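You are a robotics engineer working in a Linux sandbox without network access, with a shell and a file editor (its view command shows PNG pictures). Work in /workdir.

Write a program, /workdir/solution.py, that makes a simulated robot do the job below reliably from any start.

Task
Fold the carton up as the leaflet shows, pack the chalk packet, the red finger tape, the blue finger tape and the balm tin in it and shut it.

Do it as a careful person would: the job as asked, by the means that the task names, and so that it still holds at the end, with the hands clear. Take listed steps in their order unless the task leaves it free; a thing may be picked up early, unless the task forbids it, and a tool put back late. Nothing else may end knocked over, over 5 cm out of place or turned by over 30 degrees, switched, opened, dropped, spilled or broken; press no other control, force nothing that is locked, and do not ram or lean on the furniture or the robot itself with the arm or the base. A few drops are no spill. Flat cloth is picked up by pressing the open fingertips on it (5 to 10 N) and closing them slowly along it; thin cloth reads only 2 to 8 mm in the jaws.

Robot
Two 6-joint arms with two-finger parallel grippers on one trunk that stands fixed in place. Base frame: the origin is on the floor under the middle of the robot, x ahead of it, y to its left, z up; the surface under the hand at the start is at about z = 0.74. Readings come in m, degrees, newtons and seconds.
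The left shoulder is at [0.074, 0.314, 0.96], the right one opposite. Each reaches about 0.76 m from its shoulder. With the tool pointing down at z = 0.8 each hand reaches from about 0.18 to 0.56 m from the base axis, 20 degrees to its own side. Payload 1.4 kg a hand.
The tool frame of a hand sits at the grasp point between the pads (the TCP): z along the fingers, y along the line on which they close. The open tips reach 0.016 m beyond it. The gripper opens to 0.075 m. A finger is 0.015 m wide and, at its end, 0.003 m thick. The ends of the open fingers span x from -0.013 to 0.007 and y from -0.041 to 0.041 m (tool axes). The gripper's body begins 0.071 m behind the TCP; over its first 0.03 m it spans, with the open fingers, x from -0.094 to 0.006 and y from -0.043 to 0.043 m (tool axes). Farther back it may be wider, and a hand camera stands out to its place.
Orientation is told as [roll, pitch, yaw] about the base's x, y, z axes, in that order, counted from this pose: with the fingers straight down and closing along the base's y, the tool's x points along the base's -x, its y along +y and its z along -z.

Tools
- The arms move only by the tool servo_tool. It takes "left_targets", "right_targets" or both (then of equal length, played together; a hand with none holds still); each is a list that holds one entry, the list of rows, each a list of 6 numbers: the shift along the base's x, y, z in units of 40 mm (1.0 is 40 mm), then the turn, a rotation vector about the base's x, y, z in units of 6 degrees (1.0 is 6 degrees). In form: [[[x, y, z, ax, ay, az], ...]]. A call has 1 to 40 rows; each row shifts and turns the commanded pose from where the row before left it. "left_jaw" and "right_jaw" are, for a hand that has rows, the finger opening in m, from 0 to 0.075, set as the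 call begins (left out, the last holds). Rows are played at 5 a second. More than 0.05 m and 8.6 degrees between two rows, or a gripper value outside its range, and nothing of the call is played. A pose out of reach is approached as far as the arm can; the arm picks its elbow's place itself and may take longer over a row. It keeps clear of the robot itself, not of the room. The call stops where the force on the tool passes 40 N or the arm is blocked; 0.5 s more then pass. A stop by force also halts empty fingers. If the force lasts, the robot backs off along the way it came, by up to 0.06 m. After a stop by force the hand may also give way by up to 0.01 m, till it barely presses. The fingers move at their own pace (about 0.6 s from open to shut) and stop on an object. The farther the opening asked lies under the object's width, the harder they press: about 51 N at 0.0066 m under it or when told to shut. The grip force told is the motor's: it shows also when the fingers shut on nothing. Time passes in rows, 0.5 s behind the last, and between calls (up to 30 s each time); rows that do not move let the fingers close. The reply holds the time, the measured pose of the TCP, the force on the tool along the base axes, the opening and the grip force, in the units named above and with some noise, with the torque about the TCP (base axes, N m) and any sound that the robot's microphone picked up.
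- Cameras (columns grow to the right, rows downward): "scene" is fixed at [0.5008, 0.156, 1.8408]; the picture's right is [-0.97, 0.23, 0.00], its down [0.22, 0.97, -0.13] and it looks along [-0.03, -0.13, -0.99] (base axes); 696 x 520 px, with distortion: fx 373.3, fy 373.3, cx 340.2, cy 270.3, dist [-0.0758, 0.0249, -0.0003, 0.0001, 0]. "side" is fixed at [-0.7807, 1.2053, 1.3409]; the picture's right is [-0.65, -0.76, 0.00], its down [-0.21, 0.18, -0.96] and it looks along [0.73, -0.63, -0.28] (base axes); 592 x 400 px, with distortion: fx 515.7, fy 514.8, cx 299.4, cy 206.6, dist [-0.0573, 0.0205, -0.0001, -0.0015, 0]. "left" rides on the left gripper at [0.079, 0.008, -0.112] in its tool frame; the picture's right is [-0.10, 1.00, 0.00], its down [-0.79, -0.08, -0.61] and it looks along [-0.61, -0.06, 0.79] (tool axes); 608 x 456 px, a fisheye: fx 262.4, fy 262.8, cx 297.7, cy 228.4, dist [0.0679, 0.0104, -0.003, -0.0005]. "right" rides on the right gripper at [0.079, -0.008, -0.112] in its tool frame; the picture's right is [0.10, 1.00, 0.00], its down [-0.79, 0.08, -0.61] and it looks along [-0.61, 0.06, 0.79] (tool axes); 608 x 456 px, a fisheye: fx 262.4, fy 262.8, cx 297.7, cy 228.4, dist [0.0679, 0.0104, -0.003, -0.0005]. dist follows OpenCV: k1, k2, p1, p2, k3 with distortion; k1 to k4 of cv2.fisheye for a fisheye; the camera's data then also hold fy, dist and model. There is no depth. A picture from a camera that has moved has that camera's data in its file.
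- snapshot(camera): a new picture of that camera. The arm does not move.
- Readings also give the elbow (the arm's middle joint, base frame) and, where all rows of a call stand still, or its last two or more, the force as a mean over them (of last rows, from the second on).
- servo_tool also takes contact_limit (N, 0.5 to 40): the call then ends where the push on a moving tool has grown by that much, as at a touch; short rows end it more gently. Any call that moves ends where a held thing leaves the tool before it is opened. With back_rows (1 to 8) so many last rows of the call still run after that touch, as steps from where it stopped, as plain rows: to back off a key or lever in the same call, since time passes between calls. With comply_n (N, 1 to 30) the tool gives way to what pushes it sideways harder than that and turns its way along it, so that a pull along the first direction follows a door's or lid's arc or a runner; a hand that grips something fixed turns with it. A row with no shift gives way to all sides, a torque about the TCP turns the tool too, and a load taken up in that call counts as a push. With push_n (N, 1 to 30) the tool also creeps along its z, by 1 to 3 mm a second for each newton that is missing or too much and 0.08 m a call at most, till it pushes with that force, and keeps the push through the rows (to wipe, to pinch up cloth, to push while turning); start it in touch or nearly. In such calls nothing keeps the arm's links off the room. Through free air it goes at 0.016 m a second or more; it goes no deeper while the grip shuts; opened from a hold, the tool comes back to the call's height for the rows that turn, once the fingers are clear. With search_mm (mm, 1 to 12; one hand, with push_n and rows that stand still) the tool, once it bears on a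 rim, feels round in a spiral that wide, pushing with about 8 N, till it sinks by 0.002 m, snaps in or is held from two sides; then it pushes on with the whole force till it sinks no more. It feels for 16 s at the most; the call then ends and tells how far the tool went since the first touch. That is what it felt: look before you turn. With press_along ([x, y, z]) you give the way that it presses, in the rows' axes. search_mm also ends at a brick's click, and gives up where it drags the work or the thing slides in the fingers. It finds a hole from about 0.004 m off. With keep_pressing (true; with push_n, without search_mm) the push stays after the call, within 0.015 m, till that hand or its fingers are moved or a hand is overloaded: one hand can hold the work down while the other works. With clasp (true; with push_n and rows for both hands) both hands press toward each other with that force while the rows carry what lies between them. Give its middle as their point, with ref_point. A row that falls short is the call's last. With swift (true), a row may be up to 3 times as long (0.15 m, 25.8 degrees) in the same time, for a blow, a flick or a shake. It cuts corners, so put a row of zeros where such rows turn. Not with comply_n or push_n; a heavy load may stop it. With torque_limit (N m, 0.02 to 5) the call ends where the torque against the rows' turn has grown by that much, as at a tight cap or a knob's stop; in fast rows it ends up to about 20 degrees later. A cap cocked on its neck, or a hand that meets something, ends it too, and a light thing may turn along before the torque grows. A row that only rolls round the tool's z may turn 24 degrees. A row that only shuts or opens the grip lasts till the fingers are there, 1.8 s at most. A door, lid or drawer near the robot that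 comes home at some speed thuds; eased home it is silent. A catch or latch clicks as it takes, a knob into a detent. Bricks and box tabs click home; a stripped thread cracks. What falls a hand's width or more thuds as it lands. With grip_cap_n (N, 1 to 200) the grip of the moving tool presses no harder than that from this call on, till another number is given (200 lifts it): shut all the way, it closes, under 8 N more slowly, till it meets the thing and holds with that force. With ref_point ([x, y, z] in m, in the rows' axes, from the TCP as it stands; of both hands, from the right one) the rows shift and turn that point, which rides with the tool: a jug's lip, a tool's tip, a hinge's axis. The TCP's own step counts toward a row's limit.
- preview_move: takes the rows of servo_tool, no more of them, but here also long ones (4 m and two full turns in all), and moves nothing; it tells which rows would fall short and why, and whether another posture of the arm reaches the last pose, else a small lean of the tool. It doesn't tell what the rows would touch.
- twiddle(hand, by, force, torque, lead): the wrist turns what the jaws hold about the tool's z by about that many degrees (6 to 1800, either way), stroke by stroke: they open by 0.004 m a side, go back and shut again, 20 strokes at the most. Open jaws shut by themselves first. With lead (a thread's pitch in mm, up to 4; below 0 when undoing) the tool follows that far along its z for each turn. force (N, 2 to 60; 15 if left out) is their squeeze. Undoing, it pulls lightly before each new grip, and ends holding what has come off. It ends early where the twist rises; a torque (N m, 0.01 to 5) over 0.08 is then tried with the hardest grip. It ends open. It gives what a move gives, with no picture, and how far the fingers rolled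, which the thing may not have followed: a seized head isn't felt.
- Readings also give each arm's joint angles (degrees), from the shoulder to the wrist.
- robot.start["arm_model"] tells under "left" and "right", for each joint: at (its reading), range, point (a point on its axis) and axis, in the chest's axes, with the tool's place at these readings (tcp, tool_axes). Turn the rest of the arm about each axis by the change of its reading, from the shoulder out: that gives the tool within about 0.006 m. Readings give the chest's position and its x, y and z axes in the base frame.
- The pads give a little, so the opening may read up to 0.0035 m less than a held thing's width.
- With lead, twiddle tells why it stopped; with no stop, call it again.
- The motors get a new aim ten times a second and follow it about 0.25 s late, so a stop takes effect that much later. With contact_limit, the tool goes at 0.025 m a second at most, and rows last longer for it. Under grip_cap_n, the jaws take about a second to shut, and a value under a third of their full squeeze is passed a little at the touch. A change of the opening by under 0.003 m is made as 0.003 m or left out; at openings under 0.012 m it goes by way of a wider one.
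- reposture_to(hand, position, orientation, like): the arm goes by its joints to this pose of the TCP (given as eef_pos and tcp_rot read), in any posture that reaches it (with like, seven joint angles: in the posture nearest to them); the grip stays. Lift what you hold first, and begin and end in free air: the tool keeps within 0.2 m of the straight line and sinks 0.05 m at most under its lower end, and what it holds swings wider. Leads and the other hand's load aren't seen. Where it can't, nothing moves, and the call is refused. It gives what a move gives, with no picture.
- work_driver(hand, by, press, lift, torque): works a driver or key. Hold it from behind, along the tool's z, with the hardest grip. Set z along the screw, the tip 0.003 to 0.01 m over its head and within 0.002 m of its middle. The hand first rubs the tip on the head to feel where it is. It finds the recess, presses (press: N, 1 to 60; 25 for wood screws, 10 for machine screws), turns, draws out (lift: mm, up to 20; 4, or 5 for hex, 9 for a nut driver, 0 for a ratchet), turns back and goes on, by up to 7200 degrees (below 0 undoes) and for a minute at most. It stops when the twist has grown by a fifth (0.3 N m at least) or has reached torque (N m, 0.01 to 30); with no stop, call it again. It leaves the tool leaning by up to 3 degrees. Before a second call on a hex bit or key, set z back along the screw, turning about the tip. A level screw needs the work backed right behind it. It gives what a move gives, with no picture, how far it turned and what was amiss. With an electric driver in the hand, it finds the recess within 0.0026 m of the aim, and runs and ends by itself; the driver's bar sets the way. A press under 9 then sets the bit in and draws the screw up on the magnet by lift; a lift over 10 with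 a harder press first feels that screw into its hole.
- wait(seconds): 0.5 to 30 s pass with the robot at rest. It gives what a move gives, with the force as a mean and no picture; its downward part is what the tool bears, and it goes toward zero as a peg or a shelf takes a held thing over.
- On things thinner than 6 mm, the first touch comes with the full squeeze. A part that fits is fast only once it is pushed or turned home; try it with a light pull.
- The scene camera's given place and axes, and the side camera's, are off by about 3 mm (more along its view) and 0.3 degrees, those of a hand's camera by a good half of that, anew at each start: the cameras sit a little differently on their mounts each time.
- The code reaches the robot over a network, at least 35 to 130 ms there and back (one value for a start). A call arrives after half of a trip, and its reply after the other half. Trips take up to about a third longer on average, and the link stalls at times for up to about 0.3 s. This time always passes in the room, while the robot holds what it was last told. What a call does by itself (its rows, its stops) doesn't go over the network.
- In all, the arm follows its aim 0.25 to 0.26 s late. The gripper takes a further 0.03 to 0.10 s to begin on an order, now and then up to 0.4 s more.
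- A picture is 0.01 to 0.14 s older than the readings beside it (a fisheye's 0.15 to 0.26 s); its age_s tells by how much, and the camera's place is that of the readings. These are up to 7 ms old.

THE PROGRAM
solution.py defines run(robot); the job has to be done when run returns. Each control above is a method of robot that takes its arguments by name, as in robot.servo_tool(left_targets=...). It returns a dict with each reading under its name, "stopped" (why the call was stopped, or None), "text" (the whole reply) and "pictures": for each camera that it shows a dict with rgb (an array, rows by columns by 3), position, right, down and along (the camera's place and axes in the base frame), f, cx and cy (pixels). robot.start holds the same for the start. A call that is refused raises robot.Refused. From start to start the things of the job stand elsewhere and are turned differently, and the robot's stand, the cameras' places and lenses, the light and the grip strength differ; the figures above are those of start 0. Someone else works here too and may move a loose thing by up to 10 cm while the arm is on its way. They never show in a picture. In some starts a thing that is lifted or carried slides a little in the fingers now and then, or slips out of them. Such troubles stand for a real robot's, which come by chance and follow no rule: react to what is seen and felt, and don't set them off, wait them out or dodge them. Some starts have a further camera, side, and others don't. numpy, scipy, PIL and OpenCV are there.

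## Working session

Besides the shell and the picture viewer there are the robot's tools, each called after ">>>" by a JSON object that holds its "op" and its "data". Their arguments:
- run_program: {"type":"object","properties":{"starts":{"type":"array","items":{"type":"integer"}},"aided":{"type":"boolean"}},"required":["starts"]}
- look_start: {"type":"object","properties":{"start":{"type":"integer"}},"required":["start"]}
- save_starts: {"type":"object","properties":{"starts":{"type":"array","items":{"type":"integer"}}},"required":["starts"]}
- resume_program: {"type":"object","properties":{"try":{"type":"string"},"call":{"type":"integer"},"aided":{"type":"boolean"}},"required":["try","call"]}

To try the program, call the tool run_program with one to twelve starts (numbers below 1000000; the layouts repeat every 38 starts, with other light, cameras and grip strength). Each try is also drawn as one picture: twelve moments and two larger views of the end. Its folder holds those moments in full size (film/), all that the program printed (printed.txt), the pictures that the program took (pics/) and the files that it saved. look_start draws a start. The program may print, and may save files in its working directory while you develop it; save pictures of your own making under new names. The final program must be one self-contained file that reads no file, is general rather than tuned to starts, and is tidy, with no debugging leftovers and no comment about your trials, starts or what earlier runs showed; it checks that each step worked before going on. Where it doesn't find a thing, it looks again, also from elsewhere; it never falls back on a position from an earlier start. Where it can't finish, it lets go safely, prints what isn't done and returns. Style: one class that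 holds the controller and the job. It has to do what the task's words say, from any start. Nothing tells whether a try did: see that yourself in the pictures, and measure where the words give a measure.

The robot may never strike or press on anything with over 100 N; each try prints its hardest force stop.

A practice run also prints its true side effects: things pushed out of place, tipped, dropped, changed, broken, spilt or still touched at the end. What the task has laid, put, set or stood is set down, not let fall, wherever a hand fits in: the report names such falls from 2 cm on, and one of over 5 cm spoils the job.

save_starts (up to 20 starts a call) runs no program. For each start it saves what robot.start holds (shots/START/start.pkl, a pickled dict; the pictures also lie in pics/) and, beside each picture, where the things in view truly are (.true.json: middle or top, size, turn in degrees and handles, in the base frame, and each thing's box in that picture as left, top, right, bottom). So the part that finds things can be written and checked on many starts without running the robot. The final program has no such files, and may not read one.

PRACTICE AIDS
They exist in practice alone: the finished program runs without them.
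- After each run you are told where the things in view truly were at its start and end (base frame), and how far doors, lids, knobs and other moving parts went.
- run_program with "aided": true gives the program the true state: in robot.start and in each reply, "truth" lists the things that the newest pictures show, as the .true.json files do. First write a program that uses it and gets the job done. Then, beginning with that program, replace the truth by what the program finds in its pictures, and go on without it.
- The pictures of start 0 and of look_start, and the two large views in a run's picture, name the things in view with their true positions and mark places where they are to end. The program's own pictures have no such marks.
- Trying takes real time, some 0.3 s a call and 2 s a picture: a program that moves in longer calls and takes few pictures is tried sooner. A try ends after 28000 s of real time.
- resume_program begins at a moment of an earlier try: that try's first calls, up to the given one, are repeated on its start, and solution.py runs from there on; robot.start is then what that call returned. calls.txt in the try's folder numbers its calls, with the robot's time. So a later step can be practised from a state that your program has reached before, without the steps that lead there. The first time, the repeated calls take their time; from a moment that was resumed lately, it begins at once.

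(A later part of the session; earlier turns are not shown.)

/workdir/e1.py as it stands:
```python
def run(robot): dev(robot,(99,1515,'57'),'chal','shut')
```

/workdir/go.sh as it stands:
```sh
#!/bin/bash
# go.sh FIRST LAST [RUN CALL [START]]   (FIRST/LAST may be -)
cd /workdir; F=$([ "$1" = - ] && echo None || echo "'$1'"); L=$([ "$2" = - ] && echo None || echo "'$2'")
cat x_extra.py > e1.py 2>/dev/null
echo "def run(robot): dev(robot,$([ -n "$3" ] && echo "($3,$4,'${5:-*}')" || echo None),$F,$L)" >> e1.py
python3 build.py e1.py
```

```bash
cd /workdir && cat build.py devtail.py sm.py lg.sh; cat x_extra.py
```

```text
# python3 build.py [experiment file]  -> solution.py (with dev tail when an experiment is given)
import sys,glob
s=''
for f in sorted(glob.glob('/workdir/src/*.py')):
    t=open(f).read().strip('\n')
    s+=('' if not s else '\n\n' if t.startswith('    ') else '\n\n\n')+t
s+='\n'
open('/workdir/core.py','w').write(s)
if len(sys.argv)>1: s+='\n\n'+open('/workdir/devtail.py').read()+'\n'+open(sys.argv[1]).read()
open('/workdir/solution.py','w').write(s)
compile(s,'solution.py','exec')
import pickle, os, glob, traceback, time as _time
np.set_printoptions(precision=3,suppress=True,linewidth=200)
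def _name(n): return n[7:].replace('lid flap','flap').replace('lid wing','wing')
def _ab(n): return ''.join(w[0] for w in n.split())
_SKIP=('robot','f','inside')
class Dev(CartonPacker):
    """Logs, saves pictures and states; the truth (if aided) is only logged."""
    def __init__(s,robot,res=None):
        s.f=open('log.txt','w'); s.k=0; s.truth=[]; s.ang={}; s.tplace=None; s.off=np.zeros(2); s.t0=_time.time(); s.stage=''
        if res:
            d=glob.glob(f'/workdir/runs/{res[0]:03d}_start{res[2]}')[0]; s.__dict__.update(pickle.load(open(glob.glob(f'{d}/st_{res[1]:04d}*.pkl')[0],'rb'))); s.robot=robot; s.t0=_time.time()
            s.misses=0; s.__dict__.setdefault('locked',[])
            if hasattr(s,'far_bench'): s.plan_work(); del s.far_bench
            for h,A in s.arms.items():
                if not hasattr(A,'bias'): A.bias=s.chain(h,TRUE_POSTURE)[2][:3]; A.error[10:13]+=A.bias@A.error[:6]; A.press=26
        else: super().__init__(robot)
    def log(s,*a): print(s.k,*a,file=s.f,flush=True)
    def mark(s,name):
        s.log('####',name,f"t={s.now['time']:.0f} real={_time.time()-s.t0:.0f}"); pickle.dump({k:v for k,v in vars(s).items() if k not in _SKIP},open(f'st_{s.k:04d}.pkl','wb'))
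    def call(s,control,**a):
        s.k+=1; r=super().call(control,**a)
        if control=='preview_move':
            if 'would fall' in r['text']: s.short=' '.join(r['text'].split())[:200]; print(s.k,s.short,file=open('short.txt','a'))
        else: print(s.k,control,r['text'],file=open('texts.txt','a'))
        if r.get('stopped'): s.log('!! STOP',r['stopped'])
        for l in re.findall('heard:.*',r['text']): s.log('   SOUND',l)
        if control=='snapshot':
            c=a['camera']; s.file=f'p{s.k:04d}{c[:2]}'; cv2.imwrite(s.file+'.png',r['pictures'][c]['rgb'][...,::-1]); s.truth=r.get('truth') or []
            s.pic={k:v for k,v in r['pictures'][c].items() if k!='rgb'}
            s.ang.update({_name(t['name']):t['now'] for t in s.truth if 'now' in t})
            for t in s.truth:
                if t['name']=='carton': s.tplace=np.r_[t['centre'][:2],t['yaw']]; s.ttilt=t['tilt']
        return r
    def view(s,camera):
        v=super().view(camera)
        pickle.dump(dict(c=camera,view={k:x for k,x in vars(v).items() if k!='colour'},table=s.table_colour[camera],seed=1,truth=s.truth,ang=s.ang,tplace=s.tplace,place=s.place,folds=s.folds,items=s.items,
            q=s.joints(camera)-FLEX*s.load(camera) if camera in HANDS else None,pose=s.pose(camera) if camera in HANDS else None),open(s.file+'.pkl','wb'))
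        return v
    def fit(s,*a,**k):
        r=super().fit(*a,**k); s.quality=0,r[2]; return r
    def note(s,view,unsure):
        pickle.dump(unsure,open(s.file+'.uns','wb'))
        try: super().note(view,unsure)
        finally:
            o=f'  {s.file[-2:]} {s.place[:2].round(3)} {s.place[2]:.1f} q={s.quality[1]:.2f}'
            if s.tplace is not None: o+=f' e={np.r_[(s.place[:2]-s.tplace[:2]-s.off)*1e3,wrap(s.place[2]-s.tplace[2])].round(1)}'+(f' TILT{s.ttilt}' if s.ttilt>1 else '')
            seen={_name(t['name']) for t in s.truth if 'now' in t}
            s.log(o,*[f"{_ab(p)}={s.folds[p]:.0f}"+(f'/{s.ang[p]:.0f}' if p in seen else '') for p in PARTS if p in unsure or p in seen and abs(s.ang[p]-s.folds[p])>5])
    def survey(s):
        super().survey()
        if s.tplace is not None: s.off=s.place[:2]-s.tplace[:2]
        s.log('survey',s.place,'off',s.off*1e3,f'edge {s.edge:.3f} wall {s.wall:.3f}',{k[:4]:v.round(2) for k,v in s.items.items()})
    def plan_work(s):
        super().plan_work(); s.log(f'foot {s.foot:.3f} bench',s.bench,s.first_bench)
    def calibrate(s,hand,sp):
        r=super().calibrate(hand,sp); s.log('calibrated',hand,r,np.degrees(s.arms[hand].error[:6]).round(1),(s.arms[hand].error[[10,11,12,17,18,19]]*1e3).round(1)); return r
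    def find_item(s,view,name,*a):
        r=super().find_item(view,name,*a); e=''
        T=[t for t in s.truth if t['name'] in name]
        if T and r[1] is not None:
            t=min(T,key=lambda t:np.linalg.norm(t['centre'][:2]-r[1][:2])); e=f"e={((r[1][:2]-t['centre'][:2]-s.off)*1e3).round()} z={t['centre'][2]} tilt={t['tilt']}"
        if view.fisheye: s.log('   item',name[:4],f'{r[0]:.2f}',r[1],e)
        return r
    def recover(s):
        import sys; x=sys.exc_info()[1]
        if x: s.log('!! FAULT',repr(x),[(f.name,f.lineno) for f in traceback.extract_tb(x.__traceback__)][1:],getattr(s,'short','') if 'short' in str(x) or 'too ' in str(x) else '')
        super().recover()
    def steps(s):
        def logged(f):
            try: f()
            except Exception as x: s.log('EXC',[(f.name,f.lineno) for f in traceback.extract_tb(x.__traceback__)],repr(x)); raise
        return [(n,lambda f=f:logged(f)) for n,f in super().steps()]
    def search(s,name):
        if name not in s.items: s.log(' > search',name)
        super().search(name)
    def play(s,plans,*a,**k):
        super().play(plans,*a,**k)
        for h in plans:
            A=s.arms[h]; print(s.k,h[0],int(A.force.any()),*np.degrees(A.goal-s.joints(h)).round(2),*A.heading.round(1),*np.degrees(A.goal).round(),*np.degrees(A.goal-(plans[h][-2][:6] if len(plans[h])>1 else A.goal)).round(2),file=open('joints.txt','a'))
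            t=s.arms[h].spot; w=s.aim(h,t); p=s.place_of(h,t); q=p
            if s.place is not None: q=about(UP,-s.place[2])@(p-np.r_[s.place[:2],TABLE])
            print(s.k,h[0],(q*1e3).round(),'err',((p-w.at)*1e3).round(1),'dr',np.degrees(between(w.turn,s.pose(h)[1])).round(),'F',s.push(h,t).round(),'w',round(s.width(h)*1e3,1),'g',s.now[h+'_gripper_force'],file=open('moves.txt','a'))
        import sys; f=sys._getframe(1); names=[]
        while f: names.append(f.f_code.co_name); f=f.f_back
        if s.truth and set(names)&set(PEEK) and 'travel' not in names and 'rise' not in names:
            s.peek(PEEK[(set(names)&set(PEEK)).pop()])
    def peek(s,parts):
        seen=set(); keep=s.file
        for cam in 'scene',s.back,s.front:
            if not set(parts)<=seen: s.call('snapshot',camera=cam); seen|={_name(t['name']) for t in s.truth if 'now' in t}
        s.file=keep; s.log('      ~',*[f"{_ab(p)}={s.ang[p]:.0f}" for p in parts if p in seen],f'tilt{s.ttilt}' if s.ttilt>1 else '')
PEEK={'close_lid':['back wall','lid','flap','left wing','right wing']}
def _traced(name,marks):
    def f(s,*a,**k):
        if marks: s.mark(name+' '+' '.join(str(x) for x in a if isinstance(x,(str,int))))
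        else: s.log(' >',name,*[x if isinstance(x,str) else round(float(x),3) for x in a if isinstance(x,(str,int,float))])
        return getattr(CartonPacker,name)(s,*a,**k)
    setattr(Dev,name,f)
for _n in 'make_room bring roll_front fold_side fold_ear right_side fold_front crease_wing crease_flap fold_back pack_item shut'.split(): _traced(_n,True)
for _n in 'start_fold swing start_ear squeeze_ear lift_front press_wall_top lift_lid push_back_wall set_aside turn_packet carry close_lid press_lid'.split(): _traced(_n,False)
def _flat(c):
    n=lambda:c.near
    return [('get_bearings',c.get_bearings),('make_room',c.make_room),('far',lambda:c.fold_side(-n())),('bring',lambda:c.bring(max(c.bench[0],c.edge+.114))),('near',lambda:c.fold_side(n())),
      ('be1',lambda:(c.bring_back(),c.withdraw(c.front),c.fold_ear(c.back,n()))),('be2',lambda:c.fold_ear(c.back,-n())),('fe1',lambda:(c.withdraw(c.back),c.fold_ear(c.front,n()))),('fe2',lambda:c.fold_ear(c.front,-n())),
      ('rs1',lambda:c.right_side(-n())),('rs2',lambda:c.right_side(n())),('front',c.fold_front),('w1',lambda:c.crease_wing(-n())),('w2',lambda:c.crease_wing(n())),('flap',lambda:(c.bring_back(),c.crease_flap())),('back',c.fold_back)]+[(k[:4].strip(),lambda k=k:c.pack_item(k)) for k in ITEMS]+[('shut',c.shut)]
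def dev(robot,res=None,first=None,last=None):
    c=Dev(robot,res)
    try:
        if not first and not last: c.work()
        else:
            L=_flat(c); names=[k for k,_ in L]
            for k,f in L[names.index(first or names[0]):names.index(last or names[-1])+1]: f()
        c.mark('end')
    except Exception as x: c.log('EXC',[(f.name,f.lineno) for f in traceback.extract_tb(x.__traceback__)],repr(x))
    c.call('snapshot',camera='scene'); c.log('truth',{_ab(k):round(v) for k,v in c.ang.items()})
# compact trace: python3 sm.py RUN [start]
import sys,glob,re
A=dict(start_fold='P',swing='S',start_ear='E',squeeze_ear='Q',lift_front='L',roll_front='R',press_wall_top='T',lift_lid='LL',push_back_wall='PB',set_aside='aside',draw_near='draw',carry='C',search='search',close_lid='CL',press_lid='PL')
for d in sorted(glob.glob(f"runs/{int(sys.argv[1]):03d}_start{sys.argv[2] if len(sys.argv)>2 else '*'}")):
    o=[d[14:]+':']; key=None; n=0
    for l in open(d+'/log.txt'):
        w=l.split()
        if w[1]=='####':
            a=w[2]; key={'fold_side':r'\b[lr]s','right_side':r'\b[lr]s','fold_ear':r'\b[lr][fb]e','crease_wing':r'\b[lr]w','crease_flap':r'\bf','fold_back':r'\bbw','fold_front':r'\b(?:fw|iw)','shut':r'\b(?:bw|l|f)'}.get(a); first=a not in('right_side',)
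            o.append('|'+{'fold_side':'s','right_side':'rs','fold_ear':'e','crease_wing':'w','crease_flap':'fl','fold_back':'bk','fold_front':'fr','make_room':'room','pack_item':w[3][:3],'bring':'br'}.get(a,a)+(f'@{w[0]}' if a in('fold_front','fold_back','shut','end','make_room') or w[3][:3]=='cha' else ''))
        elif w[1]=='>': o.append(A.get(w[2],w[2])+(w[3][:2] if w[2] in('set_aside','search') else '')); first=False
        elif w[1]=='!!': o.append(f'<{w[0]} '+re.sub(r"\s+"," ",re.sub(r"FAULT \w+\(.|stopped in |the |hand|[()]",'',' '.join(w[2:])))[:44]+'>') if w[2]=='FAULT' else 0
        elif w[1]=='SOUND': o.append('♪'+('' if 'click' in l else ' '.join(w[3:6])))
        elif w[1] in('le','ri'):
            if o[-1].startswith('|br') or o[-1]=='.' or o[-1].strip('.')=='': o.append('.') if not key else 0
            if key and not first:
                m=re.findall(key+r'=(-?\d+)(/-?\d+)?',l)[:2 if 'fw' in key else 1 if 'bw|' not in key else 3]
                o.append(','.join(a+(b if b and abs(int(a)-int(b[1:]))>3 else '' if b else '?') for a,b in m))
        elif w[1]=='EXC': o.append(l[-200:])
    print(re.sub(r'(?<=\.) \.','.',' '.join(o)).replace(' |','|'))
#!/bin/bash
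# lg.sh nLines [run [start]]   (G=pattern filters)
cd /workdir; R=$(printf %03d ${2:-$((10#$(ls runs|tail -1|cut -c1-3)))})
for D in runs/${R}_start${3:-*}; do echo $D
sed -E 's/\. +/ /g; s/\.\]/]/g; s/\[ +/[/g; s/ +\]/]/g; s/ +/ /g; s/array//g; s/\b0\.([0-9])/.\1/g' $D/log.txt | grep -E "${G:-.}" | cut -c1-${W:-230} | tail -n $1; done
```

```bash
cd /workdir && cat src/d_see.py
```

```text
    # ------------------------------------------------------------------ seeing

    def view(self, camera):
        """A new picture, with its colours taken against the table's and the camera's true place."""
        self.call("wait", seconds=0.5)
        view = develop(self.call("snapshot", camera=camera)["pictures"][camera])
        view.colour -= self.table_colour[camera]
        table = view.colour[(abs(view.colour) < [0.06, 0.06, 0.8]).all(2)]
        view.colour -= np.median(table, 0) if len(table) > 3000 else 0
        view.bare = self.edge + 0.012, self.foot - 0.005
        if camera in HANDS:
            self.arms[camera].droop += 0.12 * np.clip(self.load(camera) / STIFFNESS, -DEGREE, DEGREE)
            read_tcp, read_turn = self.chain(camera, self.joints(camera))[:2]
            tcp, turn = self.pose(camera)
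            view.mount = read_turn.T @ (view.eye - read_tcp), read_turn.T @ view.axes
            view.eye, view.axes = tcp + turn @ (view.mount[0] + self.arms[camera].error[17:]), turn @ view.mount[1]
        return view

    def fit(self, view, place, folds, doubt, reaches, parts=PARTS):
        """Shift the camera, the carton and its folds till the rims of the parts lie on the picture's edges.

        `doubt` tells how far each may be off: the camera's place and axes, the carton's place and
        heading, the folds that are neither flat nor locked. Returns the new place and folds, and the share of the rims that fit.
        """
        sigma = np.repeat(doubt * np.array([1, DEGREE, 1, DEGREE, DEGREE]), [3, 3, 2, 1, len(PARTS)])
        sigma[9:] *= [folds[part] != 0 and part not in self.locked for part in PARTS]
        moved = np.zeros(len(sigma))
        for reach in reaches:
            turns, shifts = panel_frames(place, folds)
            seen = seek_rims(view, turns, shifts, reach, parts)
            if seen is None:
                return place, folds, 0
            axes = np.einsum("pij,pj->pi", turns, [np.cross(panel.outward, UP) for panel in PANELS.values()])
            pivots = shifts + np.einsum("pij,pj->pi", turns, [
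                panel.outward * panel.crease + UP * CARD / 2 for panel in PANELS.values()])
            swing = (np.cross(seen.points[:, None] - pivots, seen.across[:, None]) * axes).sum(2)
            jacobian = seen.scale[:, None] * sigma * np.c_[
                -seen.across, -np.cross(seen.points - view.eye, seen.across), seen.across[:, :2],
                np.cross(seen.points - shifts[0], seen.across)[:, 2], swing * CARRIES[seen.owner]]
            step, trust = np.zeros(len(sigma)), seen.found * seen.weight
            for spread in reach / 2, reach / 3, reach / 5, reach / 5:
                weight = trust / (1 + ((seen.offset - jacobian @ step) / spread) ** 2) ** 2 / 2
                covariance = np.linalg.inv(jacobian.T @ (jacobian * weight[:, None]) + np.eye(len(sigma)))
                step = covariance @ (jacobian.T @ (weight * seen.offset) - moved)
            agree = trust @ (abs(seen.offset - jacobian @ step) < 1.2)
            moved, step = moved + step, step * sigma
            view.eye, view.axes = view.eye + step[:3], spin(step[3:6]) @ view.axes
            view.doubt = (covariance * np.outer(sigma, sigma))[:6, :6]
            place = place + step[6:9] / [1, 1, DEGREE]
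            folds = {part: folds[part] + change / DEGREE for part, change in zip(PARTS, step[9:])}
        return place, folds, agree / max(110, seen.weight @ np.maximum(seen.clear, seen.found))

    def find_folds(self, view, place, folds, spans, parts):
        """The folds, within their spans, at which the parts' rims agree best with the picture."""
        def score(trial):
            seen = seek_rims(view, *panel_frames(place, trial), coarse, parts)
            agree = seen.weight @ (seen.found * (1 - (seen.offset / (coarse + 1)) ** 2) - 0.4 * seen.clear) if seen else 0
            return agree - 0.02 * sum(abs(trial[part] - folds[part]) for part in spans)

        coarse = 2.0 * len(spans)
        grid = product(*(np.arange(low, high + 1, coarse) for low, high in spans.values()))
        return max(({**folds, **dict(zip(spans, angles))} for angles in grid), key=score)

    def note(self, view, unsure):
        """Take the carton's place and folds from a hand's view; `unsure` gives spans for folds that have changed."""
        def carried(roots):
            return [part for part in PARTS if any(hangs_on(part, root) for root in roots)]

        def sought(place, folds):
            view.eye, view.axes = camera
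            place, folds, _ = self.fit(view, place, folds, [0.001, 0.2, 0.015, 4, 2], (16, 10, 6, 3), sure)
            for number, spans in enumerate(searches):
                later = carried([part for others in searches[number + 1:] for part in others])
                folds = self.find_folds(view, place, folds, spans, [part for part in carried(spans) if part not in later])
            view.eye, view.axes = camera
            place, folds, share = self.fit(view, place, folds, [0.001, 0.2, 0.005, 1, 4], (6, 4, 3, 2))
            return share - 0.08 * (np.linalg.norm((place - self.place)[:2]) > 0.04), place, folds, view.eye, view.axes

        # Two folds in a row are sought together; otherwise each by itself, from the base outward.
        searches = [unsure] if len(unsure) == 2 else [{part: span} for part, span in unsure.items()]
        sure = [part for part in PARTS if part not in carried(unsure)]
        guesses = [self.folds] + [{**self.folds, **{part: np.interp(share, [0, 1], span) for part, span in unsure.items()}}
                                  for share in (0.25, 0.45, 0.65) if unsure]
        camera, headings = (view.eye, view.axes), self.place[2] + np.arange(-36, 37, 3)
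        best = sought(self.place, self.folds)
        for guess in guesses:
            if best[0] < FAIR_FIT + 0.14:
                view.eye, view.axes = camera
                place = match(view, card_solids(guess), "table", self.place, 0.14, headings, 0.004)[1]
                best = max(best, sought(place, guess), key=lambda entry: entry[0])
        self.misses = self.misses + 1 if best[0] < FAIR_FIT else 0
        if self.misses:
            self.place, self.folds = self.find_carton(self.overview(), guesses, headings)
            raise Fault("the carton does not look as expected")
        _, self.place, self.folds, view.eye, view.axes = best

    def overview(self):
        """Two views of the scene camera; the arms hide different parts of the table in them."""
        views = []
        for aside in 0.13, HOME[1]:
            for hand in HANDS:
                self.rise(hand, TABLE + 0.19)
            self.move({hand: Way(np.r_[HOME[0], aside * side, TABLE + 0.19], DOWN) for hand, side in HANDS.items()},
                      step=0.03, degrees=7)
            views.append(self.view("scene"))
        return views

    def find_carton(self, views, guesses, headings):
        """The carton's place in the scene camera's views, and the best of the guesses of its folds."""
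        found = [(*match(view, card_solids(folds), "table", TABLE_MIDDLE, (0.25, 0.35), headings, 0.008), view, folds)
                 for view in views for folds in guesses]
        score, place, view, folds = max(found, key=lambda entry: entry[0])
        if score < 0.5:
            raise Fault("the carton is not to be seen")
        return self.fit(view, place, folds, [0, 0, 0.02, 5, 5], (6, 3, 2))[0], folds

    def find_item(self, view, name, centre, span, cell):
        """The item's place, if the view shows it within the span of the centre."""
        item = ITEMS[name]
        score, place = match(view, item.solids, "ground", centre, span,
                             [0] if item.round else np.arange(0, 360, 10), cell, item.height)
        if score > 0.6:
            return match(view, item.solids, "ground", place, 3 * cell,
                         place[2] + ([0] if item.round else np.arange(-8, 9, 2)), cell / 2, item.height)
        return 0, None

    def find_items(self, views, names):
        for name in names:
            score, place = max((self.find_item(view, name, TABLE_MIDDLE, (0.36, 0.62), 0.003) for view in views),
                               key=lambda entry: entry[0])
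            if score > 0.65:
                self.items[name] = place

    def survey(self):
        """Find the blank, the things, the table's near edge, the wall on the right and the leaflet's foot."""
        views = self.overview()
        self.place = self.find_carton(views, [self.folds], np.arange(0, 360, 4))[0]
        self.find_items(views, ITEMS)
        table, card, white = (chart(views, kind) for kind in ("table", "card", "white"))
        for name, place in self.items.items():
            card |= np.linalg.norm(TABLE_GRID[..., :2] - place[:2], axis=2) < ITEMS[name].radius + 0.012
        self.ground = patches(cv2.dilate((table | card).astype(np.uint8), np.ones((3, 3))), 19, 19)
        x, y = TABLE_GRID[..., 0], TABLE_GRID[..., 1]
        table = patches(table & self.ground, 7, 7)
        self.edge = np.percentile(np.where(table, x, 1).min(0)[abs(y[0]) < 0.55], 12) - 0.005
        self.wall = np.percentile(np.where(table, y, 0).min(1)[abs(x[:, 0] - self.edge - 0.22) < 0.2], 15) - 0.005
        paper = white & ~self.ground & (x > self.place[0] + 0.14) & (abs(y) < 0.33)
        self.leaflet = TABLE_GRID[patches(cv2.morphologyEx(paper.astype(np.uint8), cv2.MORPH_CLOSE, np.ones((7, 7))), 40, 5)]
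        ahead = self.leaflet[:, 0]
        self.foot = np.percentile(ahead[ahead < ahead.min() + 0.04], 5) if len(ahead) else np.inf

    def plan_work(self):
        """Choose where the carton is folded, with its lid to the nearer side, and which hand takes which end."""
        lid_left = cos(self.place[2]) > 0
        self.front, self.back = ("right", "left") if lid_left else ("left", "right")
        self.near = -1 if lid_left else 1       # the side of the carton's own x that faces the robot
        y = max(-0.055, self.wall + 0.44) if lid_left else max(0.055, self.wall + 0.535)
        self.bench = np.array([max(np.clip(self.foot - 0.145, 0.395, 0.41), self.edge + 0.07), y, 0 if lid_left else 180])
        self.first_bench = np.r_[max(np.clip(self.foot - 0.165, 0.35, 0.385), self.edge + 0.04), self.bench[1:]]

    def viewpoint(self, hand, spread, high):
        """A pose, drawn at random, from which the hand sees the blank: all of it from high up, or as at work."""
        side, homeward = HANDS[hand], self.homeward(hand, self.at(0, 0.07))
        for _ in range(100):
            x, y, z, roll, lean, tilt = spread.uniform([-0.1, -0.08, 0.06, -25, 0, -25], [0.11, 0.22, 0.13, 115, 30, 45])
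            point, camera = np.r_[self.bench[:2] + [x, side * y], TABLE], about(UP, -side * roll) @ -X
            if high:
                camera = about(UP, roll - 45) @ homeward
                point, z, lean, tilt = self.at(0, 0.07) + camera * (0.1 + x) + homeward * y / 2, 0.2, lean / 2, tilt / 2
            way = raised(Way(point, slant(camera, lean, side * np.cross(UP, camera), tilt)), TABLE + z)
            if self.clear_of_room(way._replace(at=way.at + 0.03 * X)) and not self.hindrance(hand, [way], 50):
                return way
        raise Fault(f"the {hand} hand cannot get over the blank")

    def calibrate(self, hand, spread):
        """Learn how the arm is off its told model, from its camera's views of the flat blank."""
        def misfit(error):
            rows = []
            for q, view, weight in sights:
                tcp, turn = self.true_pose(hand, q, error * ARM_ERROR)
                eye = tcp + turn @ (view.mount[0] + (error * ARM_ERROR)[17:])
                rows.append(weight @ np.r_[eye - view.eye, between(view.axes, turn @ view.mount[1])])
            return np.r_[np.ravel(rows), error]

        arm, sights = self.arms[hand], []
        arm.error = np.zeros(len(ARM_ERROR))
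        for _ in range(2 * SIGHTS):
            high = len(sights) < 5
            self.move({hand: self.viewpoint(hand, spread, high)}, step=0.025, degrees=7)
            view = self.view(hand)
            if high:
                seen = match(view, card_solids(self.folds), "table", self.place, 0.08,
                             self.place[2] + np.arange(-12, 13, 2), 0.004)[1]
                twist = about(UP, self.place[2] - seen[2])
                view.eye, view.axes = np.r_[self.place[:2], 0] + twist @ (view.eye - np.r_[seen[:2], 0]), twist @ view.axes
            if self.fit(view, self.place, self.folds, [0.015, 4, 0, 0, 0], (20, 14, 10, 6, 3, 2))[2] < FAIR_FIT:
                continue
            weight = np.linalg.inv(np.linalg.cholesky(view.doubt + np.diag(UNEXPLAINED ** 2)))
            sights.append((self.joints(hand) - FLEX * self.load(hand), view, weight))
            if len(sights) in (2, 5, 9, 15, SIGHTS):
                result = least_squares(misfit, arm.error / ARM_ERROR, loss="soft_l1", f_scale=1.5, max_nfev=20)
                arm.error = result.x * ARM_ERROR
            if len(sights) == SIGHTS:
                return np.median(abs(result.fun)) < 1.5
        return False

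    def get_bearings(self):
        def learn(attempt):
            self.survey()
            self.plan_work()
            for hand in list(unlearnt):
                if self.calibrate(hand, np.random.default_rng(attempt)):
                    unlearnt.remove(hand)
                self.withdraw(hand)
                self.ground |= chart([self.view(hand)], "table")

        unlearnt = list(HANDS)
        self.persist("the cameras do not agree on where the carton is", lambda: None, lambda: not unlearnt, learn, 3)
```

```bash
cd /workdir && ./go.sh - - && df -h /workdir | tail -1 && du -sh runs
```

```text
/dev/vda        252G   11G   71G  13% /
8.4G	runs
```

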